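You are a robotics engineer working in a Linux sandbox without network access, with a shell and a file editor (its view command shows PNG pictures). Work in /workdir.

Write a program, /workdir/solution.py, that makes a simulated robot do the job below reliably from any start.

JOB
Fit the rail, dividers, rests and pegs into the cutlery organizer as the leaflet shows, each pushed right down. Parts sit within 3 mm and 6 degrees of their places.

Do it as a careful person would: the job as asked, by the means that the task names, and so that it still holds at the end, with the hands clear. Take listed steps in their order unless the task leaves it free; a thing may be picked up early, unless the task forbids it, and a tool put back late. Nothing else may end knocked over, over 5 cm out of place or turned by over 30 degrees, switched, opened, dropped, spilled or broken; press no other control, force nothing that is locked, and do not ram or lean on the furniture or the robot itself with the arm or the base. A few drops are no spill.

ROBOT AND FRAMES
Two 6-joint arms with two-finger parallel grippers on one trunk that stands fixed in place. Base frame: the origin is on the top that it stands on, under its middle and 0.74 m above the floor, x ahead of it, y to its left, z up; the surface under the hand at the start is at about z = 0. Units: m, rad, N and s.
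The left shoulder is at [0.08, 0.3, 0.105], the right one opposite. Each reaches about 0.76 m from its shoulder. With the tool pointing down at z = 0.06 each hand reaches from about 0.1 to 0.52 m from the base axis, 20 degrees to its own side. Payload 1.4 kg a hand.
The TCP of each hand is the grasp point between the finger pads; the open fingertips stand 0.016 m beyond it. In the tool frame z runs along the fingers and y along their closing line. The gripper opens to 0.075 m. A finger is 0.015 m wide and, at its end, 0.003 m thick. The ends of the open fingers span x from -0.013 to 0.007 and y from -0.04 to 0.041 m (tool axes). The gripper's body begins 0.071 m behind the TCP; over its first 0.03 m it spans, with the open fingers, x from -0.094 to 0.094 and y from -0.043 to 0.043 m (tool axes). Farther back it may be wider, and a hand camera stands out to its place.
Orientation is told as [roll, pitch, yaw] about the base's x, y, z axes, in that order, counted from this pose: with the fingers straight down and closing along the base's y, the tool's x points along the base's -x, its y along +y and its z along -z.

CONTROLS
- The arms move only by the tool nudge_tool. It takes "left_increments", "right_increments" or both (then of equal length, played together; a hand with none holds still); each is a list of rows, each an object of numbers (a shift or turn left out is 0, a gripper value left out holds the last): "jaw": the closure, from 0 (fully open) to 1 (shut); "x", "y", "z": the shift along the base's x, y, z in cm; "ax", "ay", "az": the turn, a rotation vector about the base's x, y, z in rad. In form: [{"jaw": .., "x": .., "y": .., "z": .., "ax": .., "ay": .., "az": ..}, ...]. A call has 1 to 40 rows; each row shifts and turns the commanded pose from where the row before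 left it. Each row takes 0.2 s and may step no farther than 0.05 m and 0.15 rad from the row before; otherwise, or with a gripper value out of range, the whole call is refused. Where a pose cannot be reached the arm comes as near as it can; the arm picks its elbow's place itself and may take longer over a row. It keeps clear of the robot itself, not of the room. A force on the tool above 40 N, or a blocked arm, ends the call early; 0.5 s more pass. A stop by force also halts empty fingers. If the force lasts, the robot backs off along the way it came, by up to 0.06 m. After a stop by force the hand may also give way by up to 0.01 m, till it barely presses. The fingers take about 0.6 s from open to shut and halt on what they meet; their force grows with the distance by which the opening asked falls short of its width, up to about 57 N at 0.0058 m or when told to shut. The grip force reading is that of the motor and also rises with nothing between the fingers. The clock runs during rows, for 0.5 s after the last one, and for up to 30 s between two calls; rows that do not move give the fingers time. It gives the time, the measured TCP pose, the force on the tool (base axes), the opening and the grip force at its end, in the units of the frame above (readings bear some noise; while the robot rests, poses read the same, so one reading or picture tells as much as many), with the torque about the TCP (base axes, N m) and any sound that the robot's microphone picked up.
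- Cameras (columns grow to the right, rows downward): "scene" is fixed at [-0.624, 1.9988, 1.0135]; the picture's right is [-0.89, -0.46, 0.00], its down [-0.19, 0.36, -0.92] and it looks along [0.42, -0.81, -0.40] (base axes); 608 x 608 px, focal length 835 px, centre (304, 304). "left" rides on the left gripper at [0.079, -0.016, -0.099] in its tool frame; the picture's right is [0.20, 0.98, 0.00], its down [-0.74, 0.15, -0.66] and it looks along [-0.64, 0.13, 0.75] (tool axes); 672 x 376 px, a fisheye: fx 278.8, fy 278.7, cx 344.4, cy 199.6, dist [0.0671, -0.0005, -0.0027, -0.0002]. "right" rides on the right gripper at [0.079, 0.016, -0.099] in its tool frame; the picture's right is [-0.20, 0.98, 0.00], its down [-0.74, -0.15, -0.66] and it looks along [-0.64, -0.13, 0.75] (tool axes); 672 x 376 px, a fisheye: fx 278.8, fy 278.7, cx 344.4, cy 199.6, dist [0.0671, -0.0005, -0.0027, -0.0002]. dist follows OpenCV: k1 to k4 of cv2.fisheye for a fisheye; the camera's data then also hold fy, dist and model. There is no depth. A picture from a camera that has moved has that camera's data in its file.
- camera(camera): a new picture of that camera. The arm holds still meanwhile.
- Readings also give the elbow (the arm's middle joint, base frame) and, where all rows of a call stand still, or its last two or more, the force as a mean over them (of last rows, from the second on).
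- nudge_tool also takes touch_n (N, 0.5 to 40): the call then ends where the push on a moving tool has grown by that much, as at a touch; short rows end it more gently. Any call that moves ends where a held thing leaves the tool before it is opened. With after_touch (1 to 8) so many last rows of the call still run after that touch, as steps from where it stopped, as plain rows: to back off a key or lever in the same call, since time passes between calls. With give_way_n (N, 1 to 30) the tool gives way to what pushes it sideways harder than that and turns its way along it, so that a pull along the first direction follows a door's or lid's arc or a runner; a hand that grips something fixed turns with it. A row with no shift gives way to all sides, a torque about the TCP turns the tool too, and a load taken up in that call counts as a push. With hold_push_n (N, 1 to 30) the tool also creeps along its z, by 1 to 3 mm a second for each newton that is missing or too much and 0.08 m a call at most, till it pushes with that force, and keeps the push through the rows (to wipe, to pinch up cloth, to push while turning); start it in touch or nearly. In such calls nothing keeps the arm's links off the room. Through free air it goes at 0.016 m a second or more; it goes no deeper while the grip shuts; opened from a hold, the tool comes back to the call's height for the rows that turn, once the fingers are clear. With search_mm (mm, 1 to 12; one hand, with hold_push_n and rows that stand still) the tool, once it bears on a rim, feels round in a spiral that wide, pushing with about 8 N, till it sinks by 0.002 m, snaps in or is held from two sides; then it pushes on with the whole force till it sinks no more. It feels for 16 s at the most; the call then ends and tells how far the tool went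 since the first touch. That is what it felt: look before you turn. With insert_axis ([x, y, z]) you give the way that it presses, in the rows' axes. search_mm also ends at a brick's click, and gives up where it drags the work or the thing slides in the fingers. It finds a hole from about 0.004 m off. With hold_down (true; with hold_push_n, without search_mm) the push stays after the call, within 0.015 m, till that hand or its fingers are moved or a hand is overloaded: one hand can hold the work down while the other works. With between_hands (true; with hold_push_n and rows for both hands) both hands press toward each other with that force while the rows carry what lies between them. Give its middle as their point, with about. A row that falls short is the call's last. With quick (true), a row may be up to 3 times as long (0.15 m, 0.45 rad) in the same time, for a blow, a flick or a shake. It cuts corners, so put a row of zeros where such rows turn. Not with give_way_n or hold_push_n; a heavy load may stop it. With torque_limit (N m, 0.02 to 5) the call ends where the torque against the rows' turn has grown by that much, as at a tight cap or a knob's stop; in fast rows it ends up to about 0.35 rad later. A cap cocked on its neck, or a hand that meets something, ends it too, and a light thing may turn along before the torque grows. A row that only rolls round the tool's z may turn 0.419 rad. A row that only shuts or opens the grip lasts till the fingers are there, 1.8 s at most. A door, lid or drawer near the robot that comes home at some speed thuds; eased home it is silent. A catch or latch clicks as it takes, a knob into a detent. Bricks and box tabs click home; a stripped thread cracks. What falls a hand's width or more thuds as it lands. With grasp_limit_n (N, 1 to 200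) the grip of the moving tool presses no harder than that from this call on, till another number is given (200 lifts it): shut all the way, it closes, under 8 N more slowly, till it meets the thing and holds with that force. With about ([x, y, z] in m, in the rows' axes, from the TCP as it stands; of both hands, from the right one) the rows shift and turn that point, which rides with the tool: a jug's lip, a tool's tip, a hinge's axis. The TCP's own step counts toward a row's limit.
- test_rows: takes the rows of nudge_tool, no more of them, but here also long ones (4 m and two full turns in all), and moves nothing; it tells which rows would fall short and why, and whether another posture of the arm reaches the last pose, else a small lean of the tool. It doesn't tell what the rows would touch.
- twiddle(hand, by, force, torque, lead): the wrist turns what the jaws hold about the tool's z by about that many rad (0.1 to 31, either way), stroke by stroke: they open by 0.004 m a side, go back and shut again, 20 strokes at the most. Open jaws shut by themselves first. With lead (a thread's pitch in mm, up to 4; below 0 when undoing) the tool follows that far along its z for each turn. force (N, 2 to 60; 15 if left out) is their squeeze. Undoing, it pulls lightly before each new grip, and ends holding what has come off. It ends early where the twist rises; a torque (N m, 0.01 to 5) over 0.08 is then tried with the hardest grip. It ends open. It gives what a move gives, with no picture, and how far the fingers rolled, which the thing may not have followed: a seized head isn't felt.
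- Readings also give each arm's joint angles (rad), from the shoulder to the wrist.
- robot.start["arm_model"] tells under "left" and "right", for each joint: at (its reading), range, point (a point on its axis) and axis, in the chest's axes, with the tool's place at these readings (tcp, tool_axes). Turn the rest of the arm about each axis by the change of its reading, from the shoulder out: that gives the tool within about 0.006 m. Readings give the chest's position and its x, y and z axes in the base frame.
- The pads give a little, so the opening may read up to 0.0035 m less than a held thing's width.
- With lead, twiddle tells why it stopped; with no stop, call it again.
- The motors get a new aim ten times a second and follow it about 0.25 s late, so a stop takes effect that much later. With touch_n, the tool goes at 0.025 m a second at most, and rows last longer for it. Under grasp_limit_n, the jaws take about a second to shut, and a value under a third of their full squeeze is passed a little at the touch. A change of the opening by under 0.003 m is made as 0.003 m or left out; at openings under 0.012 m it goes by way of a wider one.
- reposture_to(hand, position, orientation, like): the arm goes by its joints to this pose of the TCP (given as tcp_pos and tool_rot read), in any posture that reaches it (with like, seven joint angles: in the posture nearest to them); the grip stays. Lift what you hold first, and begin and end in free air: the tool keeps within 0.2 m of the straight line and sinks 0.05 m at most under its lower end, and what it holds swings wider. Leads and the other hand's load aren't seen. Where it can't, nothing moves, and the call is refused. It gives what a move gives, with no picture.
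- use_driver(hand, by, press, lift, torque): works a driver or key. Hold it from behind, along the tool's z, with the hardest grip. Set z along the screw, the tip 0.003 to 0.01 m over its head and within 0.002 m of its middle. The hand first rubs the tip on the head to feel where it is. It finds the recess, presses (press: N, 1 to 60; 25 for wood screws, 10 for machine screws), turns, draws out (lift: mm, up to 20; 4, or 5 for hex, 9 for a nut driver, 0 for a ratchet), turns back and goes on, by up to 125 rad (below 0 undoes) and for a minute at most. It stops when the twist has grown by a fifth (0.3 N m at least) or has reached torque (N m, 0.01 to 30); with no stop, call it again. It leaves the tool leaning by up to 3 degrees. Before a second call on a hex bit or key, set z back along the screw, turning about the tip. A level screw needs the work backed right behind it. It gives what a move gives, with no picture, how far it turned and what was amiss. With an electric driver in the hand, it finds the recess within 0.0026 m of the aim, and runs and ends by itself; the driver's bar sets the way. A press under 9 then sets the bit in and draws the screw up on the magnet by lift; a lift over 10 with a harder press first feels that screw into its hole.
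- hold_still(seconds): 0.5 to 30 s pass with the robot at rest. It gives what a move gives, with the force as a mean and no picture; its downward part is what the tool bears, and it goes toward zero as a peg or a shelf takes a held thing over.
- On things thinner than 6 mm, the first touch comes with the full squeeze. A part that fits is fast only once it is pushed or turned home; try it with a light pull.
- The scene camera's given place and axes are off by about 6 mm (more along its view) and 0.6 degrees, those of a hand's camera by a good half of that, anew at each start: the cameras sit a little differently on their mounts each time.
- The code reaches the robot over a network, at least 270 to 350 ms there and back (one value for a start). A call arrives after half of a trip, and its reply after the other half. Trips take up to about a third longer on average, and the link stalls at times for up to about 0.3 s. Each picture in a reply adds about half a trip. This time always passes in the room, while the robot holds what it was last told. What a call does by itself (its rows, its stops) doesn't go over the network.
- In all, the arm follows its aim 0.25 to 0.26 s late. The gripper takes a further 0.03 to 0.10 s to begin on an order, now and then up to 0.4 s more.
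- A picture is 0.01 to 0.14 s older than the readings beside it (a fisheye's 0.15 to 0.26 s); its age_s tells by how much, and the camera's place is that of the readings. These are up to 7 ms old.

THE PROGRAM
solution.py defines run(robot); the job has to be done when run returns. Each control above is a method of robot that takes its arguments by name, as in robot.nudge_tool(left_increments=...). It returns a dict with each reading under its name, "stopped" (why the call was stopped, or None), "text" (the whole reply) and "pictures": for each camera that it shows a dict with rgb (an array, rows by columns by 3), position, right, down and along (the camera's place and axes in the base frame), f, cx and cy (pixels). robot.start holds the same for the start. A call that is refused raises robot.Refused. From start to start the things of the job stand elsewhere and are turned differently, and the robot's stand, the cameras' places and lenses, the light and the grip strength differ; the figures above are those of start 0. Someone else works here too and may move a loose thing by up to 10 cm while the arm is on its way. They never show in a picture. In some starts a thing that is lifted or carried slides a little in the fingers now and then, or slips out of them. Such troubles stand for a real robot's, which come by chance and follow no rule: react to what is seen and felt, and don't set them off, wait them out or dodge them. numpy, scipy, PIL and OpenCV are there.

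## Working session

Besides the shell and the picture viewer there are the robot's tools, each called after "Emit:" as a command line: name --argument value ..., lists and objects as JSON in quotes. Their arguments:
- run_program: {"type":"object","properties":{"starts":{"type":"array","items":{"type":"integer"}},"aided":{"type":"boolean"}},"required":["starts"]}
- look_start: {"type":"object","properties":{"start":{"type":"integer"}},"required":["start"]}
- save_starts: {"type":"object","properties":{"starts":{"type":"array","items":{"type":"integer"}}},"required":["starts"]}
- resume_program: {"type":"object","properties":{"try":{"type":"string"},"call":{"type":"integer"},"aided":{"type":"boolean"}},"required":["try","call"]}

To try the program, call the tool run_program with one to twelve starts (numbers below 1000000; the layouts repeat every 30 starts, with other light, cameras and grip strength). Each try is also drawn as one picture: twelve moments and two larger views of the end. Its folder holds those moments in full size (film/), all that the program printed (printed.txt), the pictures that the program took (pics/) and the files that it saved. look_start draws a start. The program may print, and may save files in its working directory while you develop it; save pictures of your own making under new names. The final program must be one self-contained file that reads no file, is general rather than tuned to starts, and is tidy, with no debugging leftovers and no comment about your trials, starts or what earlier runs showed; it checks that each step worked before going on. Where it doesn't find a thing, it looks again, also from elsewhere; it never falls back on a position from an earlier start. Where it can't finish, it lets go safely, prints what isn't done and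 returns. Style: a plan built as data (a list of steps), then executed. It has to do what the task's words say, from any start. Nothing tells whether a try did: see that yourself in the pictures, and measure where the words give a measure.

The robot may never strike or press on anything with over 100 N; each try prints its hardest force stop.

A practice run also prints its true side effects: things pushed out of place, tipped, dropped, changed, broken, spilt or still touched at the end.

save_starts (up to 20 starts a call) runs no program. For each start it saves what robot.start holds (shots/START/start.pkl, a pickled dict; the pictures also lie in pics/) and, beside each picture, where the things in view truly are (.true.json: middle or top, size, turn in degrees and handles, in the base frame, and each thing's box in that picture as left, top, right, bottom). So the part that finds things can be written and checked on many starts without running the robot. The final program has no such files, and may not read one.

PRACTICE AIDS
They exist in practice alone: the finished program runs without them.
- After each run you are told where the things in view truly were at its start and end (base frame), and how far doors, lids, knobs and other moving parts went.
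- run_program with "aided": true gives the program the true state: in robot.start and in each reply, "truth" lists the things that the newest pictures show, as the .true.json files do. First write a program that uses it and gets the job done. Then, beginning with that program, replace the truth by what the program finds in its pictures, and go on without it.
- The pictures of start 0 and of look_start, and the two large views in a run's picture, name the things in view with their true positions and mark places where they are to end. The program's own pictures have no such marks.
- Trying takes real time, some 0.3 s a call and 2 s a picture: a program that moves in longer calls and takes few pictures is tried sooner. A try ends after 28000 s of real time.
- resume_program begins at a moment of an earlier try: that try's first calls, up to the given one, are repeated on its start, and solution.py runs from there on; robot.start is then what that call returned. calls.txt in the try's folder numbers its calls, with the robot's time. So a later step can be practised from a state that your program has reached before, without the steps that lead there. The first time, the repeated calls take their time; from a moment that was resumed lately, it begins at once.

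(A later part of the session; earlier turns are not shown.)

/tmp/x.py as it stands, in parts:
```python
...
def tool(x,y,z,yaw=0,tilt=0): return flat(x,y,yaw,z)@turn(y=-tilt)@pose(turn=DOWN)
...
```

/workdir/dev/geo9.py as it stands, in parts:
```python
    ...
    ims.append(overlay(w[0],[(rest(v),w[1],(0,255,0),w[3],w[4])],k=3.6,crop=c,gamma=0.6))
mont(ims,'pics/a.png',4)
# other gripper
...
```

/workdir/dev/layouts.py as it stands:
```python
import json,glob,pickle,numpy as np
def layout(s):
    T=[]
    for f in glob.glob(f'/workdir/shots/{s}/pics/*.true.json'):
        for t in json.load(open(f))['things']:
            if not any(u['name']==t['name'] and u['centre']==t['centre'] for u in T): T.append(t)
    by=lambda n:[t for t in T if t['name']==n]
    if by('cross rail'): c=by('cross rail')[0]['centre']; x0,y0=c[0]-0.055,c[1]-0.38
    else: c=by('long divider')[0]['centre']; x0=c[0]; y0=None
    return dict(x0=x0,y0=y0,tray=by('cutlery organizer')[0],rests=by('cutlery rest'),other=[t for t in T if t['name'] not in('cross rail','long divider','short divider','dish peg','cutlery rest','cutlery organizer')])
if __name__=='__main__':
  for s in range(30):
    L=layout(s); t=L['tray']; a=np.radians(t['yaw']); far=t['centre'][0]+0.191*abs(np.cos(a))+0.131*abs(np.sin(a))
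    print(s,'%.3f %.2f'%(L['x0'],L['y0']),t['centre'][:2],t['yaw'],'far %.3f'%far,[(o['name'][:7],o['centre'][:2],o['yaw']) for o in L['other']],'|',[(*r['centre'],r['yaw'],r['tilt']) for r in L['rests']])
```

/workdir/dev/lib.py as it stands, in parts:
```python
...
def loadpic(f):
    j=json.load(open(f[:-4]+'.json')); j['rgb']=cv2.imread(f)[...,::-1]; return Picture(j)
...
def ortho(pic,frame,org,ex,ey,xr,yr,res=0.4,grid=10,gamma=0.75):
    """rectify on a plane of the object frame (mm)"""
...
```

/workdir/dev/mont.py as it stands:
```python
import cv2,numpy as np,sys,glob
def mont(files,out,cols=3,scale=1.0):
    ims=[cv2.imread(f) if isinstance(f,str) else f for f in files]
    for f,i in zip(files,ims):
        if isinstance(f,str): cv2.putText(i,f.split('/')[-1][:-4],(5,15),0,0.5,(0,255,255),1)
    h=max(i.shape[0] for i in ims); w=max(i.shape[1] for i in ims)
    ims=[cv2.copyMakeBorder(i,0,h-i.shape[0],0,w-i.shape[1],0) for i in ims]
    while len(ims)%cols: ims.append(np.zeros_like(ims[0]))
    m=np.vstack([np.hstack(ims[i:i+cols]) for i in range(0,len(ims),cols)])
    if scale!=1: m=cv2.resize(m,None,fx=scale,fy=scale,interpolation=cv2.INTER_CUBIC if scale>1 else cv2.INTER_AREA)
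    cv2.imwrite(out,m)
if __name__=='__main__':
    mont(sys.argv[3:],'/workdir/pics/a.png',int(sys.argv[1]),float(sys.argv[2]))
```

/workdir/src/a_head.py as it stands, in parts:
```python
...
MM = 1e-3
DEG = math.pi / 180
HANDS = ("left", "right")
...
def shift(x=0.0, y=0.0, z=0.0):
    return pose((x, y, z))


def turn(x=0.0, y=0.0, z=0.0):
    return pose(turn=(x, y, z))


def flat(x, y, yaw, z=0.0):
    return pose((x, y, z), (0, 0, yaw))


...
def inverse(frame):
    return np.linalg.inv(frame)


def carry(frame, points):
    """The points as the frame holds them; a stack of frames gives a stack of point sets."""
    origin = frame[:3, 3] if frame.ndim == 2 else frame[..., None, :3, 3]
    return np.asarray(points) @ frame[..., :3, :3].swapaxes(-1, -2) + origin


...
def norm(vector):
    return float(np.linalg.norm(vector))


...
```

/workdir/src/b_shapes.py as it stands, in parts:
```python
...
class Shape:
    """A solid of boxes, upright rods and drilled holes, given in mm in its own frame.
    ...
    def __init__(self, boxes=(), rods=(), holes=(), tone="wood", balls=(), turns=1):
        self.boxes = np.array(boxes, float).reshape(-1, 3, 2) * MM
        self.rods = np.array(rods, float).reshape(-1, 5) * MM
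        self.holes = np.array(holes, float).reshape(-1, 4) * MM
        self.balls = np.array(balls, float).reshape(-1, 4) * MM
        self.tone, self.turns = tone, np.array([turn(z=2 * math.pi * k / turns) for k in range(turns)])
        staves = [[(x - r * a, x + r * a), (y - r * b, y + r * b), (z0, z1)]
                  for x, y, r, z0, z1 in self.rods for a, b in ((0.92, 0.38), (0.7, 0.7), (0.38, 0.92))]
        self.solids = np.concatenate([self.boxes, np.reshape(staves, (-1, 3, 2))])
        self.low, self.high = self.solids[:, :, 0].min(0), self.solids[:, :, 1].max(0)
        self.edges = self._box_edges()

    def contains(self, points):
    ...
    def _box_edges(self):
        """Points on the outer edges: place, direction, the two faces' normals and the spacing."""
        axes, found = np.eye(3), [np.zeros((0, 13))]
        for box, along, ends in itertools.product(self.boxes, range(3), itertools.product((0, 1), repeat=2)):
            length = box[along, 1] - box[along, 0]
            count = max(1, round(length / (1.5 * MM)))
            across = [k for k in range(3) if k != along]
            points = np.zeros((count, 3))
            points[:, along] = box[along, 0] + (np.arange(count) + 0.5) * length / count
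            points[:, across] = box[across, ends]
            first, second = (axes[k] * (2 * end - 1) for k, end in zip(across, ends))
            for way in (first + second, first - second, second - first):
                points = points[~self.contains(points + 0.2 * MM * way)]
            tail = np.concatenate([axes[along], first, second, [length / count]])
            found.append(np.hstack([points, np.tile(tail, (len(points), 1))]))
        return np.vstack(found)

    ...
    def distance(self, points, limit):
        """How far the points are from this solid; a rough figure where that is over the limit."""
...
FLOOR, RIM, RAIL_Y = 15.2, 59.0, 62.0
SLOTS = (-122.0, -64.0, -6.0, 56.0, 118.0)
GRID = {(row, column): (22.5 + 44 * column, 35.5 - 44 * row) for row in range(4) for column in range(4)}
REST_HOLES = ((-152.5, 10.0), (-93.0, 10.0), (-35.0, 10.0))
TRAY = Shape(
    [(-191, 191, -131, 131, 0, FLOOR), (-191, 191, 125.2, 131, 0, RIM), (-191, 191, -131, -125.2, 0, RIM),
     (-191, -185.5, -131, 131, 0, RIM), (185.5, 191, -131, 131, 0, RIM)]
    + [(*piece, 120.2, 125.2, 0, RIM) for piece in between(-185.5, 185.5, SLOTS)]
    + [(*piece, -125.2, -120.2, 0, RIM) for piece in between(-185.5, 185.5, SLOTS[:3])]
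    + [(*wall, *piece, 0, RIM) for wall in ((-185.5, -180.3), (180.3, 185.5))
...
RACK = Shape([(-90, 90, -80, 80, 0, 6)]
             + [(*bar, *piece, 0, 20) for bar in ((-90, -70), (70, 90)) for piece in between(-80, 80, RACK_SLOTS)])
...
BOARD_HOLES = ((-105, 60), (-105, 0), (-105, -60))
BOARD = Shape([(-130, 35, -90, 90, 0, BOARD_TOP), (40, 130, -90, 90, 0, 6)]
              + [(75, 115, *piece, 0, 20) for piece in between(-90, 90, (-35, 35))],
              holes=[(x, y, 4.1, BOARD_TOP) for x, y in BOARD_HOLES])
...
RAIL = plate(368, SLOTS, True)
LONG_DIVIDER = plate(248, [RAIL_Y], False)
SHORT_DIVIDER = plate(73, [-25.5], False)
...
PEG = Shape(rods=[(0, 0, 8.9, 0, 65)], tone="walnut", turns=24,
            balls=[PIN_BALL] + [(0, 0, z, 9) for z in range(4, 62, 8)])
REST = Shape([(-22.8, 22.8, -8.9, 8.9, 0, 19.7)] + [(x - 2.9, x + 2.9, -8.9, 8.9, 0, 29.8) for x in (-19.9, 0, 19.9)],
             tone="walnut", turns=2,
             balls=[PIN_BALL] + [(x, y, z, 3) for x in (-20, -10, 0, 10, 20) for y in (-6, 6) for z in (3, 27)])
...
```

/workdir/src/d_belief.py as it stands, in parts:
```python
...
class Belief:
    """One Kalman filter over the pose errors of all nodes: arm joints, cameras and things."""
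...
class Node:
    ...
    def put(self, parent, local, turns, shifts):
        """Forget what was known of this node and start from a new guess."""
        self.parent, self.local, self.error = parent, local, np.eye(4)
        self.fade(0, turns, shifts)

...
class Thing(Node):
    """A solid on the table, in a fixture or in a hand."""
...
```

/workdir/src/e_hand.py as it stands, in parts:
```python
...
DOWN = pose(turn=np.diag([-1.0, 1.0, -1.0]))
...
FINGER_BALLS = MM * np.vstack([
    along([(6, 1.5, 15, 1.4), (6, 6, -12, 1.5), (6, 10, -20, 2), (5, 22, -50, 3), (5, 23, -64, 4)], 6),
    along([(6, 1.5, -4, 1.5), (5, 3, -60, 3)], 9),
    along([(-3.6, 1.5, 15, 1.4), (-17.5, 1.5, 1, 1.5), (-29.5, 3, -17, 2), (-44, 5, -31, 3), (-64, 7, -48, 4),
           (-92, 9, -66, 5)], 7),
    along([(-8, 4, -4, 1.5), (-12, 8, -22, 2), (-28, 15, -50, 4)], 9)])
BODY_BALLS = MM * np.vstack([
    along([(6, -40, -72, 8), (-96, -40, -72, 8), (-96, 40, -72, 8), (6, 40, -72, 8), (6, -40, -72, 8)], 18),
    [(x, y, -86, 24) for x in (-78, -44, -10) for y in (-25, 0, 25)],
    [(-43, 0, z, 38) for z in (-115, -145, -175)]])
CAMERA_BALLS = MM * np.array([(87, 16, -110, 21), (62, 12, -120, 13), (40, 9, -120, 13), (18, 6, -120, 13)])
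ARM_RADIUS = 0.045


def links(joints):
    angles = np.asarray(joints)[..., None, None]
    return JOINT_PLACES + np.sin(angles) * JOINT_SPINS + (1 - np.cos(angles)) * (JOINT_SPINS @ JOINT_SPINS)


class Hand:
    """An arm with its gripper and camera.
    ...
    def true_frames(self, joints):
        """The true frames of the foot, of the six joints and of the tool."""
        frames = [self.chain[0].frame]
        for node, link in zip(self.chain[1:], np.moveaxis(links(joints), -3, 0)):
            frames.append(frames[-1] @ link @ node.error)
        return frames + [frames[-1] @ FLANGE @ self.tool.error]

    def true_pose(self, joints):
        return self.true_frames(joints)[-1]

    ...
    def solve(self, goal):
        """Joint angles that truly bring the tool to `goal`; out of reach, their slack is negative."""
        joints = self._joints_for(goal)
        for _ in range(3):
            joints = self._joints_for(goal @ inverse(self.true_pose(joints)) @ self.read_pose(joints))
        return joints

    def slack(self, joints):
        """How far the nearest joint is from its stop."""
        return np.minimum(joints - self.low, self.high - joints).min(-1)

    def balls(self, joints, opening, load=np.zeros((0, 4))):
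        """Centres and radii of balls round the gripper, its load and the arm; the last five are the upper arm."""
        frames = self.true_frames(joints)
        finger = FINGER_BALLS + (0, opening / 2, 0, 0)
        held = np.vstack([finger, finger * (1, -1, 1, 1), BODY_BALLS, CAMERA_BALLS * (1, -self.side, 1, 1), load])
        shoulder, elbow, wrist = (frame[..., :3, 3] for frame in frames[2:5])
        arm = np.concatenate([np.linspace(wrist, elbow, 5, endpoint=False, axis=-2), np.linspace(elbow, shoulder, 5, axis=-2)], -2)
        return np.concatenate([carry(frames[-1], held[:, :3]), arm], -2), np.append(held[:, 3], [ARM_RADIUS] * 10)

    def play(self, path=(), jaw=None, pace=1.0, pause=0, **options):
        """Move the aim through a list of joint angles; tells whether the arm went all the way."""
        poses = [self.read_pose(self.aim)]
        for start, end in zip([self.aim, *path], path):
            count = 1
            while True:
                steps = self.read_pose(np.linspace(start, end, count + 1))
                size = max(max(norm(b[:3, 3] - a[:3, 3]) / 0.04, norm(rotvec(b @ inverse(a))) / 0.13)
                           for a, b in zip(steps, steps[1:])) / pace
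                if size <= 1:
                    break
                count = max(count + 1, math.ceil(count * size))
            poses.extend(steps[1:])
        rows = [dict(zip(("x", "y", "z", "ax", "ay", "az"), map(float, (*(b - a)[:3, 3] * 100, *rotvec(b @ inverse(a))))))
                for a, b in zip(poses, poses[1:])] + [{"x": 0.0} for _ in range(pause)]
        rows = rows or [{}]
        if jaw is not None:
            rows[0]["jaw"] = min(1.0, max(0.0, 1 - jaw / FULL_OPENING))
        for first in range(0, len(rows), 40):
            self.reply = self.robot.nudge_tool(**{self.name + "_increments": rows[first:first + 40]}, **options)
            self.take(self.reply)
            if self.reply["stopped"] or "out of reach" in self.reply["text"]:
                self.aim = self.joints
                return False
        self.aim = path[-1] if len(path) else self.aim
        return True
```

```bash
cd /workdir && python3 - <<'E'
p='src/e_hand.py'; s=open(p).read()
a=s.index('    def balls(self'); b=s.index('    def play(self')
s=s[:a]+'''    def balls(self, joints, opening, load):
        """Balls (x, y, z, radius) round the gripper with its load, round the forearm and round the upper arm."""
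        frames, body = self.true_frames(joints), np.vstack([BODY_BALLS, CAMERA_BALLS * (1, -self.side, 1, 1), load])
        shut = np.vstack([FINGER_BALLS, FINGER_BALLS * (1, -1, 1, 1), body])
        sides = np.repeat([(0, 0.5, 0), (0, -0.5, 0), (0, 0, 0)], [len(FINGER_BALLS)] * 2 + [len(body)], axis=0)
        shoulder, elbow, wrist = (frame[..., :3, 3] for frame in frames[2:5])
        groups = ((carry(frames[-1], shut[:, :3] + np.multiply.outer(opening, sides)), shut[:, 3:]),
                  (np.linspace(wrist, elbow, 6, axis=-2), ARM_RADIUS), (np.linspace(elbow, shoulder, 6, axis=-2), ARM_RADIUS))
        return [np.concatenate([centres, radii + 0 * centres[..., :1]], -1) for centres, radii in groups]

'''+s[b:]
s=s.replace('''        return np.minimum(joints - self.low, self.high - joints).min(-1)
''','''        return (np.minimum(joints - self.low, self.high - joints) * (1, 1, 0.5, 1, 1, 1)).min(-1)
''')
s=s.replace('''    def play(self, path''','''    def load_balls(self):
        return NO_BALLS if self.load is None else self.load.balls_in(self.tool.frame)

    def play(self, path''')
s=s.replace("ARM_RADIUS = 0.045\n","NO_BALLS = np.zeros((0, 4))\nARM_RADIUS = 0.04\n")
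open(p,'w').write(s)
p='src/d_belief.py'; s=open(p).read()
s+='''
    def balls_in(self, frame):
        return np.hstack([carry(inverse(frame) @ self.frame, self.shape.balls[:, :3]), self.shape.balls[:, 3:]])
'''
open(p,'w').write(s)
E
cat > src/f_room.py <<'E'


# ---------------------------------------------------------------- room to move

MAST = Shape([(-50, 50, -50, 50, 0, 70), (-250, 35, -40, 40, 0, 900)])
ARM_BASE = Shape([(-38, 38, -102, 102, 0, 12), (-42, 42, -42, 42, 0, 130)])
LEAFLET = Shape([(0, 200, -320, 320, 0, 310)])
LEAFLET_LEAN = 26 * DEG
FAR = 0.025
BERTH = 0.014
RAISE = np.array([0, -0.8, 0.1, 0.2, 0, 0])


class Room:
    """Tells how near an arm would come to the table, the things and the robot, and finds ways round them."""

    def __init__(self, hands, things):
        self.hands, self.things = hands, things
        self.fixed = [(MAST, np.eye(4))] + [(ARM_BASE, shift(*hand.foot[:2])) for hand in hands]
        self.random = np.random.default_rng(0)

    def fence_leaflet(self, front, middle):
        self.fixed[3:] = [(LEAFLET, shift(front, middle) @ turn(y=LEAFLET_LEAN))]

    def solids(self, skip=()):
        return self.fixed + [(thing.shape, thing.frame) for thing in self.things if thing not in skip]

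    def ball_gaps(self, balls, skip=()):
        """The gap between each ball and the nearest solid; gaps over FAR are told as FAR."""
        centres, radii = balls[..., :3].astype(np.float32), balls[..., 3]
        gaps = np.full(radii.shape, FAR)
        low, high = (centres - radii[..., None]).reshape(-1, 3).min(0), (centres + radii[..., None]).reshape(-1, 3).max(0)
        for shape, frame in self.solids(skip):
            corners = carry(frame, shape.corners)
            if (corners.min(0) < high + FAR).all() and (corners.max(0) > low - FAR).all():
                gaps = np.minimum(gaps, shape.distance(carry(inverse(frame), centres), FAR + radii) - radii)
        return gaps

    def gap(self, hand, joints, opening, load=NO_BALLS, skip=()):
        """The smallest gap round the arm at each of a stack of joint angles."""
        gripper, forearm, upper_arm = hand.balls(joints, opening, load)
        balls = np.concatenate([gripper, forearm], -2)
        gaps = np.minimum(self.ball_gaps(balls, skip), balls[..., 2] - balls[..., 3]).min(-1)
        gaps = np.minimum(gaps, apart(gripper, upper_arm))
        for other in self.hands:
            if other is not hand:
                grip = np.append(carry(other.tool.frame, (-0.01, 0, -0.06)), 0.11)
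                gaps = np.minimum(gaps, apart(balls, np.vstack([grip, *other.balls(other.joints, 0, NO_BALLS)[1:]])))
        return gaps

    def route(self, hand, goal, opening):
        """Joint angles that lead to the goal with a berth that narrows only toward the ends, or None."""
        load, skip = hand.load_balls(), [hand.load]
        ends = np.array([hand.aim, goal])
        end_poses = hand.true_pose(ends)
        end_gaps = self.gap(hand, ends, opening, load, skip)
        probes = np.vstack([[(0, 0, 0), (0.09, 0, -0.11), (-0.09, 0, -0.07)], load[::max(1, len(load) // 4), :3]])

        def sweep(a, b):
            points = carry(hand.true_pose(np.linspace(a, b, 5)), probes)
            return np.linalg.norm(np.diff(points, axis=0), axis=2).sum(0).max()

        def free(a, b):
            steps = np.linspace(a, b, 2 + int(sweep(a, b) / 0.008))
            away = np.linalg.norm(hand.true_pose(steps)[:, None, :3, 3] - end_poses[:, :3, 3], axis=2)
            needed = np.minimum((end_gaps - 0.7 * MM + 0.2 * np.maximum(away - 0.03, 0)).min(1), BERTH)
            return all((self.gap(hand, steps[part], opening, load, skip) >= needed[part]).all()
                       for part in (slice(2, None, 5), slice(None)) if len(steps[part]))

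        if free(*ends):
            return [goal]
        trees = [[[ends[0]]], [[ends[1]]]]
        for attempt in range(600):
            side = attempt % 2
            if attempt < 8:
                stem, joints = trees[side][0], hand.solve(shift(z=0.025 * (attempt // 2 + 1)) @ end_poses[side])
            else:
                stem = trees[side][self.random.integers(len(trees[side]))]
                width = self.random.uniform(0.03, min(0.6, 0.1 + attempt / 300))
                joints = np.clip(stem[-1] + width * (RAISE + 0.5 * self.random.standard_normal(6)), hand.low + 0.07, hand.high - 0.07)
            if hand.slack(joints) < 0.02 or not free(stem[-1], joints):
                continue
            trees[side].append(stem + [joints])
            partners = sorted(trees[1 - side], key=lambda branch: -hand.true_pose(branch[-1])[2, 3] + 0.05 * norm(branch[-1] - joints))
            for partner in partners[:2]:
                if free(joints, partner[-1]):
                    path = (stem + [joints] + partner[::-1])[::1 - 2 * side]
                    for k in range(len(path) - 2, 0, -1):
                        if free(path[k - 1], path[k + 1]):
                            del path[k]
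                    return path[1:]
        return None


def apart(balls, others):
    """The smallest gap between two sets of balls."""
    offsets = balls[..., :, None, :3] - others[..., None, :, :3]
    return (np.sqrt(np.einsum("...k,...k", offsets, offsets)) - balls[..., :, None, 3] - others[..., None, :, 3]).min((-1, -2))
E
cat > src/g_plan.py <<'E'


# ---------------------------------------------------------------- grips and places

PLAY = 7 * MM
LEG_COST = 6.0


def grip_at(x, z, yaw, tilt):
    """A tool pose in a part's frame: the TCP at x, z (mm), the wrist tilted toward the camera's side."""
    return flat(x * MM, 0, yaw, z * MM) @ turn(y=-tilt) @ DOWN


def plate_grips(length, notches, best):
    """Grips on a plate's faces; `best` is how far toward the camera the favourite lies from the middle."""
    reach = length / 2 - 22
    return [(grip_at(x, 35, yaw, tilt), 6 * MM, ((x * math.cos(yaw) + best) / 70) ** 2 + ((tilt - 0.2) / 0.35) ** 2)
            for x in np.linspace(-reach, reach, 1 + 2 * max(2, round(reach / 14)))
            if all(abs(x - notch) > 16 for notch in notches)
            for yaw in (0, math.pi) for tilt in (-0.3, -0.1, 0.05, 0.2, 0.35, 0.5, 0.62)]


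def upright_cost(tilt):
    return ((tilt - 0.2) / 0.4) ** 2


SWINGS = np.arange(-1.0, 1.05, 0.1)
GRIPS = {
    RAIL: plate_grips(368, SLOTS, 0),
    LONG_DIVIDER: plate_grips(248, (), 30),
    SHORT_DIVIDER: plate_grips(73, (), 0),
    PEG: [(grip_at(0, 52, 0, tilt), 17.8 * MM, upright_cost(tilt)) for tilt in SWINGS],
    REST: [(grip_at(x, 22, 0, tilt), 17.8 * MM, upright_cost(tilt) + (x / 12) ** 2)
           for x in (-12, -6, 0, 6, 12) for tilt in SWINGS[6:17]]
    + [(grip_at(0, 15, math.pi / 2, 0) @ turn(y=tilt) @ shift(z=-depth * MM), 45.6 * MM, 1.5 + upright_cost(tilt) / 4)
       for depth in (4, 10) for tilt in (*SWINGS, -1.3, 1.3, -math.pi / 2, math.pi / 2)],
}


class Place:
    """Where a part may be put: a pose in a fixture or on the table, and how far it must rise to come free."""

    def __init__(self, fixture, local, rise):
        self.fixture, self.local, self.rise = fixture, local, rise

    @property
    def frame(self):
        return self.local if self.fixture is None else self.fixture.frame @ self.local


class Planner:
    """Chooses the hand and the grip for a part, and stopovers where no single grip will do."""

    def __init__(self, room):
        self.room = room

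    def efforts(self, hand, part, places, grips, widths):
        """How hard each grip is at each place and each of the part's turns; infinite where it can't be done."""
        frames = np.array([place.frame for place in places])[:, None, None]
        tools = frames @ part.shape.turns @ grips[:, None]
        result = np.full(tools.shape[:3], np.inf)
        index = np.argwhere((tools[..., 2, 2] < -0.4) & (abs(tools[..., 2, 1]) < 0.2))
        for chunk in np.array_split(index, 1 + len(index) // 400):
            low = tools[tuple(chunk.T)]
            high = low.copy()
            high[:, 2, 3] += [places[k].rise for k in chunk[:, 0]]
            joints = hand.solve(np.array([low, high]))
            slack = hand.slack(joints).min(0)
            good = slack > 0.025
            if good.any():
                gap = self.room.gap(hand, joints[0, good], widths[chunk[good, 1]] + 2 * PLAY, skip=[part])
                cost = (0.1 / slack[good]) ** 2 + (3 * MM / np.maximum(gap, 1e-6)) ** 2 + (low[good, 2, 1] / 0.1) ** 2
                result[tuple(chunk[good].T)] = np.where(gap > 1 * MM, cost, np.inf)
        return result

    def table(self, part, places, wanted):
        """Efforts at the best turn, as places by (hand, grip); grips that aren't wanted are left infinite."""
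        grips, widths, costs = map(np.array, zip(*GRIPS[part.shape]))
        result = np.full((len(places), *wanted.shape), np.inf)
        for k, hand in enumerate(self.room.hands):
            if wanted[k].any() and places:
                result[:, k, wanted[k]] = self.efforts(hand, part, places, grips[wanted[k]], widths[wanted[k]]).min(2)
        return result + costs / 2

    def plan(self, part, here, seat, stopovers):
        """The cheapest chain of legs from here to the seat, as (hand, grip number, place), or []."""
        every = np.ones((len(self.room.hands), len(GRIPS[part.shape])), bool)
        places = [here, seat]
        efforts = self.table(part, places, every)
        for legs, more in enumerate([[], *stopovers], 1):
            efforts = np.concatenate([efforts, self.table(part, more, every)])
            places += more
            to_go = np.where(np.arange(len(places)) == 1, 0, np.inf)
            for _ in range(3):
                holding = (efforts + to_go[:, None, None]).min(0)
                to_go = np.minimum(to_go, (efforts + holding).min((1, 2)) + LEG_COST)
            if to_go[0] < (legs + 1.5) * LEG_COST + 2 * legs:
                break
        chain, at = [], 0
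        while at != 1 and np.isfinite(to_go[0]):
            choices = efforts[at] + efforts + to_go[:, None, None]
            at, hand, grip = np.unravel_index(choices.argmin(), choices.shape)
            chain.append((self.room.hands[hand], grip, places[at]))
        self.cost = to_go[0]
        return chain
E
python3 - <<'E'
p='/workdir/src/b_shapes.py'; s=open(p).read()
s=s.replace('''        self.edges = self._box_edges()
''','''        self.corners = np.array(list(itertools.product(*zip(self.low, self.high))))
        self.edges = self._box_edges()
''')
s=s.replace("for box, along, ends in","for box, axis, ends in").replace("box[along, 1] - box[along, 0]","box[axis, 1] - box[axis, 0]").replace("if k != along]","if k != axis]").replace("points[:, along] = box[along, 0]","points[:, axis] = box[axis, 0]").replace("[axes[along], first","[axes[axis], first")
open(p,'w').write(s)
E
cat > dev/p1.py <<'E'
from lib import *
from layouts import layout
class R: pass
def scene(s):
    L=layout(s); r=R(); r.start=pickle.load(open(f'/workdir/shots/{s}/start.pkl','rb')); b=Belief(); hands=[Hand(r,b,n) for n in HANDS]; things=[]
    def add(n,sh,par,loc): t=Thing(b,n,sh,par,loc,0.01,0.001); things.append(t); return t
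    x0,y0=L['x0'],L['y0']; tray=add('tray',TRAY,None,flat(*L['tray']['centre'][:2],L['tray']['yaw']*DEG)); rack=add('rack',RACK,None,shift(x0,y0+.32)); board=add('board',BOARD,None,shift(x0,y0-.32))
    P=[(add('rail',RAIL,rack,shift(.055,.06,.006)),shift(0,RAIL_Y*MM,.015),.02,.05)]
    P+=[(add('long',LONG_DIVIDER,rack,shift(0,y*MM,.006)),flat(x*MM,0,90*DEG,.015),.02,.05) for y,x in zip((20,-20,-60),SLOTS)]
    P+=[(add('short',SHORT_DIVIDER,board,shift(.088,y,.006)),flat(x*MM,.0875,90*DEG,.015),.02,.05) for y,x in zip((.035,-.035),SLOTS[3:])]
    for t,hole in zip(L['rests'],REST_HOLES):
        x,y,z=t['centre']; a=t['yaw']*DEG
        f=flat(x,y,a,z)@turn(x=-t['tilt']*DEG)@shift(z=-.01)
        P.append((add('rest' if t['tilt']==0 else 'rest%d'%t['tilt'],REST,None,f),shift(hole[0]*MM,hole[1]*MM,.015),.02,.06))
    P+=[(add('peg',PEG,board,shift(x,y,.016)),shift(GRID[g][0]*MM,GRID[g][1]*MM,.015),.02,.04) for (x,y),g in zip(itertools.product((-.045,.01),(.055,0,-.055)),((0,1),(0,2),(1,0),(1,3),(2,0),(2,3)))]
    room=Room(hands,things); room.fence_leaflet(max(carry(t.frame,t.shape.corners)[:,0].max() for t in (tray,board))+0.015,tray.frame[1,3])
    return hands,room,tray,board,P
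def setq(h,q):
    h.joints=h.aim=np.array(q)
    for n,l in zip(h.chain[1:],links(h.joints)): n.local=l
def home(h): return np.array([1.2*h.side,-0.3,0.1,-0.3,0,0])
def run1(s,routes=True):
    hands,room,tray,board,P=scene(s); pl=Planner(room); out=[]; T0=time.time(); RT=[]
    for h in hands: setq(h,home(h))
    for part,local,r0,r1 in P:
        seat=Place(tray,local,r1); here=Place(None,part.frame,r0)
        holes=[Place(board,flat(x*MM,y*MM,a,.016),.02) for x,y in BOARD_HOLES for a in (np.arange(8)*math.pi/8 if part.shape is REST else [0])] if part.shape in(REST,PEG) else []
        holes=[p for p in holes if room.ball_gaps(np.hstack([carry(p.frame,part.shape.balls[:,:3]),part.shape.balls[:,3:]]),[part,board]).min()>0.004]
        spots=[]
        if part.frame[2,2]<0.5:
            for x,y,a in itertools.product((.12,.2,.3,.4),np.arange(-.65,.66,.13),np.arange(8)*math.pi/4):
                f=flat(x,y,a)@shift(*-part.frame[:2,3])@part.frame
                if room.ball_gaps(np.array([[x,y,0.01,0.05]]),[part]).min()>0.02: spots.append(Place(None,f,.02))
        t=time.time(); ch=pl.plan(part,here,seat,[holes,spots]); t=time.time()-t
        txt=''
        for h,g,pla in ch:
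            G,w,_=GRIPS[part.shape][g]
            tilt=math.atan2(-G[2,0],-G[2,2]) 
            txt+='%s%+.0f/%.1f%s'%(h.name[0].upper(),G[0,3]*1000,-tilt,'f' if G[0,0]>0.01 else 'e' if w>0.03 else '')
            if routes:
                pick=part.frame@part.shape.turns[pl.efforts(h,part,[here],G[None],np.array([w]))[0,0].argmin()]; k=pl.efforts(h,part,[pla],G[None],np.array([w]))[0,0].argmin()
                t1=time.time(); q=h.solve(shift(z=here.rise)@pick@G); a=room.route(h,q,w+2*PLAY); setq(h,q)
                part.put(h.tool,inverse(G),0.01,0.001); h.load=part; q=h.solve(shift(z=pla.rise)@pla.frame@part.shape.turns[k]@G); b=room.route(h,q,w); setq(h,q)
                h.load=None; part.put(pla.fixture,pla.local@part.shape.turns[k],.01,.001); here=Place(None,part.frame,pla.rise); RT.append(time.time()-t1)
                txt+='' if a and b else '!ROUTE%s%s'%('' if a else 'a','' if b else 'b')
                if h is not hands[0] or True: setq(h,home(h))
        part.put(tray,local,.01,.001)
        out.append('%s:%s(%.0f)'%(part.name,txt or 'NONE',pl.cost-LEG_COST*len(ch)))
    print(s,' '.join(out),'%.0fs'%(time.time()-T0),'route max %.1f'%max(RT+[0]),flush=True)
if __name__=='__main__':
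    for s in (map(int,sys.argv[2:]) if sys.argv[2:] else range(30)): run1(s,sys.argv[1]=='r')
E
cd dev && timeout 550 python3 p1.py n
```

```text
0 rail:L-27/-0.2(0) long:L-29/-0.2(0) long:L-29/-0.2(0) long:L-29/-0.2(0) short:L+0/-0.3(2) short:NONE(inf) rest90:L+0/1.6eL-0/-0.9eL-6/-0.2(17) rest:L-6/-0.3(2) rest:R+0/-0.1L+0/-0.4(2) peg:L+0/-0.3(0) peg:L+0/-0.3(0) peg:L+0/-0.4(1) peg:L+0/-0.3(0) peg:L+0/-0.4(1) peg:R+0/-0.3(0) 4s route max 0.0
1 rail:L-27/-0.2(1) long:L-73/-0.1f(4) long:L-58/0.1f(5) long:L-73/0.1f(6) short:NONE(inf) short:NONE(inf) rest:L-6/-0.2(1) rest:L+0/-0.4(1) rest:R+0/-0.4L+0/-0.4(3) peg:L+0/-0.2(0) peg:L+0/-0.2(0) peg:L+0/-0.2(0) peg:L+0/-0.2(0) peg:L+0/-0.2(0) peg:L+0/-0.3(0) 2s route max 0.0
2 rail:L-27/-0.2(0) long:NONE(inf) long:NONE(inf) long:R-44/-0.5(1) short:R+0/-0.2(1) short:R+0/-0.3(1) rest90:R+0/1.6eR-0/-0.9eR-6/-0.2(17) rest:R-6/-0.2(2) rest:R+0/-0.4(1) peg:R+0/-0.3(0) peg:R+0/-0.3(0) peg:R+0/-0.2(0) peg:R+0/-0.3(0) peg:R+0/-0.2(0) peg:R+0/-0.3(0) 2s route max 0.0
3 rail:L-27/-0.6(2) long:L-29/-0.2(0) long:R-29/-0.2(0) long:R-29/-0.2(0) short:R+0/-0.2(1) short:R+0/-0.2(1) rest:R-6/-0.2(1) rest:R+0/-0.4(1) rest:R+0/-0.4(1) peg:R+0/-0.2(0) peg:R+0/-0.2(0) peg:R+0/-0.2(0) peg:R+0/-0.2(0) peg:R+0/-0.2(0) peg:R+0/-0.2(0) 1s route max 0.0
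4 rail:R-81/0.3f(4) long:R-15/0.1f(2) long:R-29/0.1f(3) long:R-44/0.1f(3) short:NONE(inf) short:R-7/0.1(5) rest:R+0/-0.4(1) rest:R+6/0.1R+0/-0.4(3) rest:R+0/-0.4(1) peg:R+0/-0.2(0) peg:R+0/-0.2(0) peg:R+0/-0.2(0) peg:R+0/-0.2(0) peg:R+0/-0.2(0) peg:R+0/-0.3(0) 2s route max 0.0
5 rail:L-81/-0.6(3) long:L-44/-0.2(0) long:R-29/-0.2(0) long:R-29/-0.2(0) short:R+0/-0.2(1) short:R+0/-0.2(1) rest90:R+0/1.6eR-0/-0.9eR-6/-0.2(17) rest:R+0/-0.4(1) rest:R+0/-0.4(1) peg:R+0/-0.2(0) peg:R+0/-0.2(0) peg:R+0/-0.2(0) peg:R+0/-0.2(0) peg:R+0/-0.2(0) peg:R+0/-0.2(0) 2s route max 0.0
6 rail:L-27/-0.2(0) long:L-29/-0.2(0) long:L-29/-0.2(0) long:L-29/-0.2(0) short:L+0/-0.2(1) short:NONE(inf) rest:R+0/-0.5L-6/-0.2(2) rest:R+0/0.0L+0/-0.4(2) peg:L+0/-0.3(0) peg:L+0/-0.2(0) peg:L+0/-0.3(0) peg:L+0/-0.2(0) peg:L+0/-0.3(0) peg:R+0/-0.3(0) 3s route max 0.0
7 rail:L-27/-0.2(1) long:L-29/-0.2(0) long:L-29/-0.2(0) long:L-29/-0.2(0) short:L+0/-0.2(1) short:L+0/-0.3(1) rest:L+0/-0.4(1) rest:L-6/-0.2(2) rest:L-6/-0.4(3) peg:L+0/-0.3(0) peg:L+0/-0.2(0) peg:L+0/-0.2(0) peg:L+0/-0.2(0) peg:L+0/-0.2(0) peg:L+0/-0.3(0) 1s route max 0.0
8 rail:L-27/-0.2(0) long:L-29/-0.2(0) long:L-29/-0.2(0) long:L-29/-0.2(0) short:R+0/-0.3(1) short:R+0/-0.2(1) rest:L-6/-0.2(1) rest:R+6/-0.6(3) peg:R+0/-0.3(0) peg:R+0/-0.2(0) peg:R+0/-0.3(0) peg:R+0/-0.2(0) peg:R+0/-0.3(0) peg:R+0/-0.2(0) 1s route max 0.0
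9 rail:L-27/-0.2(1) long:L-29/-0.2(0) long:L-29/-0.2(0) long:L-15/-0.2(0) short:L+0/-0.2(1) short:L+0/-0.3(1) rest:L-6/-0.2(1) rest:R-6/-0.6L+0/-0.4(3) rest:L+0/-0.4(1) peg:L+0/-0.3(0) peg:L+0/-0.2(0) peg:L+0/-0.2(0) peg:L+0/-0.2(0) peg:L+0/-0.2(0) peg:L+0/-0.3(0) 2s route max 0.0
10 rail:L+27/-0.1(1) long:NONE(inf) long:NONE(inf) long:NONE(inf) short:NONE(inf) short:NONE(inf) rest:R+0/-0.5(1) rest:R-6/-0.2(2) rest:R+0/-0.4(1) peg:L+0/-0.4(1) peg:L+0/-0.6(1) peg:R+0/-0.4(1) peg:L+0/-0.5(1) peg:R+0/-0.4(1) peg:L+0/-0.8(3) 1s route max 0.0
11 rail:L-27/-0.2(0) long:L-29/-0.2(0) long:L-15/-0.2(0) long:L-29/-0.2(0) short:L+0/-0.2(1) short:L+0/-0.3(1) rest:L+6/-0.6(2) rest90:NONE(inf) peg:L+0/-0.3(0) peg:L+0/-0.2(0) peg:L+0/-0.3(0) peg:L+0/-0.2(0) peg:L+0/-0.2(0) peg:R+0/-0.2(0) 3s route max 0.0
12 rail:L-27/-0.2(0) long:L-29/-0.2(0) long:L-29/-0.2(0) long:L-29/-0.2(0) short:L+0/-0.3(2) short:NONE(inf) rest90:L+0/1.6eL-0/-0.9eL-6/-0.2(17) rest:R-0/-0.0eL+0/-0.4(4) rest:R+0/-0.1L+0/-0.4(2) peg:L+0/-0.3(0) peg:L+0/-0.3(0) peg:L+0/-0.4(1) peg:R+0/-0.3(0) peg:L+0/-0.4(1) peg:R+0/-0.2(0) 4s route max 0.0
13 rail:L-27/-0.2(0) long:L-29/-0.2(0) long:L-29/-0.2(0) long:L-29/-0.2(0) short:L+0/-0.3(2) short:NONE(inf) rest:R+0/0.0L-6/-0.2(2) rest:L+0/-0.4(2) rest:R+0/-0.3L+0/-0.4(2) peg:L+0/-0.3(0) peg:L+0/-0.3(0) peg:L+0/-0.4(1) peg:R+0/-0.3(0) peg:L+0/-0.4(1) peg:R+0/-0.2(0) 3s route max 0.0
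14 rail:L-40/-0.5(2) long:L-29/-0.2(0) long:R-29/-0.2(0) long:R-29/-0.2(0) short:R+0/-0.2(1) short:R+0/-0.2(1) rest:R-6/-0.2(1) rest:R+0/-0.4(1) rest:R+0/-0.4(1) peg:R+0/-0.2(0) peg:R+0/-0.2(0) peg:R+0/-0.2(0) peg:R+0/-0.2(0) peg:R+0/-0.2(0) peg:R+0/-0.2(0) 1s route max 0.0
15 rail:L-27/-0.2(1) long:L-44/0.1f(4) long:L-58/0.1f(4) long:L-73/0.1f(6) short:NONE(inf) short:NONE(inf) rest:L-6/-0.2(1) rest:L-6/-0.2(2) rest:L+6/-0.6(5) peg:L+0/-0.2(0) peg:L+0/-0.2(0) peg:L+0/-0.2(0) peg:L+0/-0.2(0) peg:L+0/-0.2(0) peg:L+0/-0.3(0) 1s route max 0.0
16 rail:L-27/-0.2(0) long:L-15/-0.2(0) long:L-15/-0.2(0) long:L-29/-0.2(0) short:L+0/-0.3(2) short:R+0/-0.3(2) rest:L-6/-0.2(1) rest:L+0/-0.4(1) rest:L-12/-0.1(2) peg:L+0/-0.3(0) peg:L+0/-0.3(0) peg:L+0/-0.4(1) peg:R+0/-0.2(0) peg:L+0/-0.4(1) peg:R+0/-0.2(0) 1s route max 0.0
17 rail:L-27/-0.2(0) long:L-29/-0.2(0) long:L-29/-0.2(0) long:L-29/-0.2(0) short:L+0/-0.3(2) short:NONE(inf) rest27:R+0/0.5eL-6/-0.2(5) rest:L+0/-0.4(1) rest:R+0/-0.1L+0/-0.4(2) peg:L+0/-0.3(0) peg:L+0/-0.3(0) peg:L+0/-0.4(1) peg:R+0/-0.3(0) peg:L+0/-0.4(1) peg:R+0/-0.2(0) 3s route max 0.0
18 rail:L-27/-0.2(0) long:L-29/-0.2(0) long:L-29/-0.2(0) long:L-29/-0.2(0) short:R+0/-0.2(1) short:R+0/-0.2(1) rest:R+0/-0.5(2) rest:R+0/-0.4(1) peg:R+0/-0.3(0) peg:R+0/-0.2(0) peg:R+0/-0.2(0) peg:R+0/-0.2(0) peg:R+0/-0.2(0) peg:R+0/-0.2(0) 1s route max 0.0
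19 rail:L-27/-0.2(0) long:L-29/-0.2(0) long:L-29/-0.2(0) long:L-29/-0.2(0) short:NONE(inf) short:R+0/-0.3(1) rest:L-6/-0.2(2) rest:R+0/0.5eL+0/-0.4(3) rest:R+6/-0.6(3) peg:L+0/-0.3(0) peg:R+0/-0.3(0) peg:R+0/-0.4(1) peg:R+0/-0.2(0) peg:R+0/-0.4(0) peg:R+0/-0.2(0) 2s route max 0.0
20 rail:L-27/-0.2(1) long:L-29/-0.2(0) long:L-29/-0.2(0) long:L-29/-0.2(0) short:L+0/-0.2(1) short:L+0/-0.3(1) rest:L+0/-0.4(1) rest:L+0/-0.4(2) rest:R+0/-0.5L+0/-0.4(3) peg:L+0/-0.3(0) peg:L+0/-0.2(0) peg:L+0/-0.2(0) peg:L+0/-0.2(0) peg:L+0/-0.2(0) peg:L+0/-0.3(0) 2s route max 0.0
21 rail:L-27/-0.2(0) long:L-29/-0.2(0) long:L-29/-0.2(0) long:L-29/-0.2(0) short:R+0/-0.3(1) short:R+0/-0.2(1) rest:R+6/0.1L+0/-0.4(3) rest:L-6/-0.3(1) rest:R+0/-0.5(1) peg:R+0/-0.3(0) peg:R+0/-0.2(0) peg:R+0/-0.3(0) peg:R+0/-0.2(0) peg:R+0/-0.3(0) peg:R+0/-0.2(0) 2s route max 0.0
22 rail:L-27/-0.2(0) long:L-29/-0.2(0) long:L-29/-0.2(0) long:L-29/-0.2(0) short:R+0/-0.3(1) short:R+0/-0.2(1) rest90:L+0/1.6eL-0/-0.9eL+0/-0.4(18) rest:R+0/0.0L+0/-0.4(2) rest:R+0/-0.4(1) peg:R+0/-0.3(0) peg:R+0/-0.2(0) peg:R+0/-0.3(0) peg:R+0/-0.2(0) peg:R+0/-0.3(0) peg:R+0/-0.2(0) 3s route max 0.0
23 rail:R-40/-0.2(1) long:R-29/-0.2(0) long:R-29/-0.2(0) long:R-29/-0.2(0) short:R+0/-0.2(1) short:R+0/-0.2(1) rest:R+0/0.0R-6/-0.2(2) rest:R-6/-0.2(2) rest:R+0/-0.4(1) peg:R+0/-0.2(0) peg:R+0/-0.2(0) peg:R+0/-0.2(0) peg:R+0/-0.2(0) peg:R+0/-0.2(0) peg:R+0/-0.2(0) 2s route max 0.0
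24 rail:L-27/-0.2(1) long:L-29/-0.2(0) long:L-29/-0.2(0) long:L-29/-0.2(0) short:L+0/-0.2(1) short:L+0/-0.3(1) rest:L-6/-0.2(1) rest:L+0/-0.5(1) rest:R+0/-0.3L+0/-0.4(2) peg:L+0/-0.3(0) peg:L+0/-0.2(0) peg:L+0/-0.2(0) peg:L+0/-0.2(0) peg:L+0/-0.2(0) peg:L+0/-0.3(0) 2s route max 0.0
25 rail:L-27/-0.2(0) long:L-29/-0.2(0) long:L-29/-0.2(0) long:L-29/-0.2(0) short:R-7/-0.3(4) short:R+0/-0.3(1) rest90:NONE(inf) rest:L+0/-0.4(1) rest:R+0/-0.5(1) peg:R+0/-0.3(0) peg:R+0/-0.3(0) peg:R+0/-0.3(0) peg:R+0/-0.2(0) peg:R+0/-0.3(0) peg:R+0/-0.2(0) 2s route max 0.0
26 rail:L-27/-0.2(0) long:L-29/-0.2(0) long:L-29/-0.2(0) long:L-29/-0.2(0) short:NONE(inf) short:NONE(inf) rest:L+0/-0.4(1) rest:L+0/-0.4(1) rest:R+0/0.2eL+0/-0.4(3) peg:L+0/-0.3(0) peg:L+0/-0.4(1) peg:R+0/-0.5(1) peg:R+0/-0.3(0) peg:R+0/-0.5(1) peg:R+0/-0.2(0) 2s route max 0.0
27 rail:L-27/-0.2(0) long:L-29/-0.2(0) long:L-29/-0.2(0) long:L-29/-0.2(0) short:L+0/-0.2(1) short:NONE(inf) rest:L-6/-0.2(1) rest90:L+0/1.6eL-0/-0.9eL+0/-0.4(17) rest:R+0/0.2eL+0/-0.4(3) peg:L+0/-0.3(0) peg:L+0/-0.2(0) peg:L+0/-0.3(0) peg:L+0/-0.2(0) peg:L+0/-0.3(0) peg:R+0/-0.3(0) 4s route max 0.0
28 rail:L-27/-0.2(0) long:L-29/-0.2(0) long:L-29/-0.2(0) long:L-29/-0.2(0) short:L+0/-0.3(2) short:NONE(inf) rest:R-6/-0.6L-6/-0.2(3) rest:L-6/-0.4(8) rest:R+0/-0.1L+0/-0.4(2) peg:L+0/-0.3(0) peg:L+0/-0.3(0) peg:L+0/-0.4(1) peg:R+0/-0.3(0) peg:L+0/-0.4(1) peg:R+0/-0.2(0) 3s route max 0.0
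29 rail:L-27/-0.6(2) long:L-29/-0.2(0) long:R-29/-0.2(0) long:R-29/-0.2(0) short:R+0/-0.2(1) short:R+0/-0.2(1) rest:R-6/-0.2(1) rest:R-6/-0.2(2) rest90:NONE(inf) peg:R+0/-0.2(0) peg:R+0/-0.2(0) peg:R+0/-0.2(0) peg:R+0/-0.2(0) peg:R+0/-0.2(0) peg:R+0/-0.2(0) 2s route max 0.0
```

```bash
cd /workdir && python3 - <<'E'
p='src/g_plan.py'; s=open(p).read()
a=s.index('def upright_cost'); b=s.index('class Place:')
s=s[:a]+'''def tilt_cost(tilt):
    return ((tilt - 0.2) / 0.4) ** 2


def end_grip(z, tilt):
    """A grip on a rest's two ends, from above (no tilt) or from its side; the one that stands it up is halfway."""
    return shift(0, -10 * MM * np.clip(tilt / 0.7, -1, 1)) @ grip_at(0, z, math.pi / 2, tilt)


TILTS = np.arange(-27, 28) * 0.075
GRIPS = {
    RAIL: plate_grips(368, SLOTS, 0),
    LONG_DIVIDER: plate_grips(248, (), 30),
    SHORT_DIVIDER: plate_grips(73, (), 0),
    PEG: [(grip_at(0, 52, 0, tilt), 17.8 * MM, min(tilt_cost(tilt), 4)) for tilt in TILTS],
    REST: [(grip_at(x, 22, 0, tilt), 17.8 * MM, tilt_cost(tilt) + (x / 12) ** 2)
           for x in (-12, -6, 0, 6, 12) for tilt in np.arange(-4, 8) * 0.1]
    + [(end_grip(z, tilt), 45.6 * MM, 2) for z in (12, 18, 24) for tilt in TILTS],
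}


'''+s[b:]
open(p,'w').write(s)
p='dev/p1.py'; s=open(p).read()
s=s.replace('''        if part.frame[2,2]<0.5:
            for x,y,a in itertools.product((.12,.2,.3,.4),np.arange(-.65,.66,.13),np.arange(8)*math.pi/4):
                f=flat(x,y,a)@shift(*-part.frame[:2,3])@part.frame
                if room.ball_gaps(np.array([[x,y,0.01,0.05]]),[part]).min()>0.02: spots.append(Place(None,f,.02))
''','''        if part.frame[2,2]<0.5 or part.shape.tone=='wood':
            base=shift(*-part.frame[:3,3])@part.frame; base=shift(z=0.009 if part.shape is REST else 0)@base
            F=np.array([flat(x,y,a)@base for x,y,a in itertools.product((.11,.16,.23,.3,.37),np.arange(-.72,.73,.08),np.arange(8)*math.pi/4)])
            B=carry(F,part.shape.balls[:,:3]); B=np.concatenate([B,part.shape.balls[:,3:]+0*B[...,:1]],-1)
            spots=[Place(None,f,.02) for f in F[room.ball_gaps(B,[part]).min(1)>0.015]]
''')
s=s.replace("(h.name[0].upper(),G[0,3]*1000,-tilt,'f' if G[0,0]>0.01 else 'e' if w>0.03 else '')","(h.name[0].upper(),G[0,3]*1000 if w<0.03 else G[2,3]*1000,tilt,'f' if G[0,0]>0.01 else 'e' if w>0.03 else '')+('' if pla is seat else '@%.2f,%.2f>'%tuple(pla.frame[:2,3]))")
s=s.replace("        out.append('%s:%s","        if len(ch)!=1 or pl.cost-LEG_COST>3 or '!' in txt: out.append('%s:%s")
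s=s.replace("'%+.0f/%.1f%s'","'%+.0f/%.2f%s'").replace("%s%+.0f/%.1f%s","%s%+.0f/%.2f%s")
open(p,'w').write(s)
E
cd dev && timeout 570 python3 p1.py n 0 1 2 4 5 6 10 11 12 15 17 19 22 25 26 27 28 29
```

```text
0 short:R-14/0.20@0.11,0.16>L+0/0.20(1) rest90:L+24/-1.57e@0.11,0.64>L+24/0.90e@0.20,-0.06>L-6/0.20(9) rest:R+0/0.10@0.20,-0.06>L+0/0.40(2) 10s route max 0.0
1 long:L-73/0.05f(4) long:L-58/-0.10f(5) long:L-73/-0.10f(6) short:L-14/0.20@0.11,0.64>L+7/0.20f(1) short:R-14/0.20@0.11,-0.08>L+7/0.20f(1) rest:R+0/0.40@0.20,-0.02>L+0/0.40(3) 7s route max 0.0
2 long:L-29/0.20@0.30,0.56>L+29/0.20f(0) long:L-29/0.20@0.30,0.56>L+29/0.20f(0) rest90:R+24/-1.57e@0.16,-0.64>R+24/0.90e@0.20,-0.36>R-6/0.20(10) 14s route max 0.0
4 rail:R-81/-0.30f(4) long:R-44/-0.10f(3) short:R-14/0.20@0.11,-0.64>R+7/0.20f(1) short:R-7/-0.10(5) rest:R+6/-0.10@0.20,-0.58>R+0/0.40(3) 5s route max 0.0
5 rail:L-81/0.62(3) rest90:R+24/-0.75e@0.20,-0.58>R-6/0.20(5) 2s route max 0.0
6 short:R-14/0.20@0.11,-0.16>L+0/0.20(1) rest:R+0/0.50@0.20,-0.01>L-6/0.20(2) rest:R+0/-0.00@0.20,-0.07>L+0/0.40(2) 7s route max 0.0
10 long:L-29/0.20@0.11,0.64>L+29/0.20f(0) long:L-29/0.20@0.11,0.64>L+29/0.20f(0) long:L-29/0.20@0.11,0.64>L+29/0.20f(0) short:R-14/0.20@0.11,0.08>L+7/0.20f(1) short:R-14/0.20@0.11,0.08>L+7/0.20f(1) peg:L+0/0.82(3) 19s route max 0.0
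11 rest90:R+18/-0.90e@0.37,-0.48>R+24/0.90e@0.15,-0.13>L+0/0.40(11) 6s route max 0.0
12 short:R-14/0.20@0.11,-0.16>L+0/0.20(1) rest90:L+24/-1.57e@0.16,0.56>L+24/0.90e@0.20,-0.12>L-6/0.20(9) rest:L+24/0.60e@0.20,-0.06>L+0/0.40(4) rest:R+0/0.10@0.20,-0.06>L+0/0.40(2) 12s route max 0.0
15 long:L-44/-0.10f(4) long:L-58/-0.10f(4) long:L-73/-0.10f(6) short:L-14/0.20@0.11,0.64>L+7/0.05f(1) short:R-14/0.20@0.11,0.08>L+7/0.20f(1) rest:L+6/0.60(5) 7s route max 0.0
17 short:R-14/0.20@0.16,0.16>L+0/0.20(1) rest27:L+24/0.75e@0.20,-0.06>L-6/0.20(4) rest:R+0/0.10@0.20,-0.06>L+0/0.40(2) 7s route max 0.0
19 short:R-14/0.20@0.11,-0.16>L+0/0.20(1) rest:R+24/-0.53e@0.20,-0.11>L+0/0.40(4) 5s route max 0.0
22 rest90:R+18/1.57e@0.30,-0.56>R+24/0.90e@0.20,-0.16>L+0/0.40(9) rest:R+0/-0.00@0.20,-0.16>L+0/0.40(2) 8s route max 0.0
25 short:R-7/0.35(4) rest90:L+12/1.65e@0.16,0.64>L+24/0.90e@0.20,-0.16>L+0/0.40(10) 7s route max 0.0
26 short:R-14/0.20@0.11,0.16>L+0/0.20(1) short:R-14/0.20@0.11,0.16>L+0/0.20(1) rest:L+0/0.70@0.20,-0.11>L+0/0.40(4) 8s route max 0.0
27 short:R-14/0.20@0.11,-0.16>L+0/0.20(1) rest90:R+24/-0.75e@0.20,-0.13>L+0/0.40(7) rest:R-6/0.60@0.20,-0.07>L+0/0.40(4) 7s route max 0.0
28 short:R-14/0.20@0.16,0.16>L+0/0.20(1) rest:R-6/0.60@0.20,-0.06>L-6/0.20(3) rest:L-6/0.40(8) rest:R+0/0.10@0.20,-0.06>L+0/0.40(2) 7s route max 0.0
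29 rest90:R+24/-1.57e@0.16,-0.64>R+24/0.90e@0.20,-0.58>R+0/0.40(9) 6s route max 0.0
```

```bash
cd /workdir && python3 - <<'E'
exec(open('dev/lib.py').read())
from layouts import layout
ims=[]
for s in (0,7,23,17,24,9):
    p=loadpic(f'shots/{s}/pics/000_scene.png')
    im=ortho(p,inverse(p.given)@turn(z=-90*DEG),(0,0,0),(1,0,0),(0,1,0),(-1000,1000),(-300,900),res=4,grid=100)
    cv2.putText(im,'%d y0=%.2f'%(s,layout(s)['y0']),(200,290),0,0.5,(0,255,255)); ims.append(im); print(s,p.given[:3,3])
mont(ims,'pics/a.png',2)
E
```

```text
0 [-0.624  1.999  1.014]
7 [-0.084  0.17   1.141]
23 [-0.042 -0.276  1.151]
17 [-0.141  0.396  1.44 ]
24 [-0.278  0.18   1.44 ]
9 [-0.497  0.778  0.487]
```

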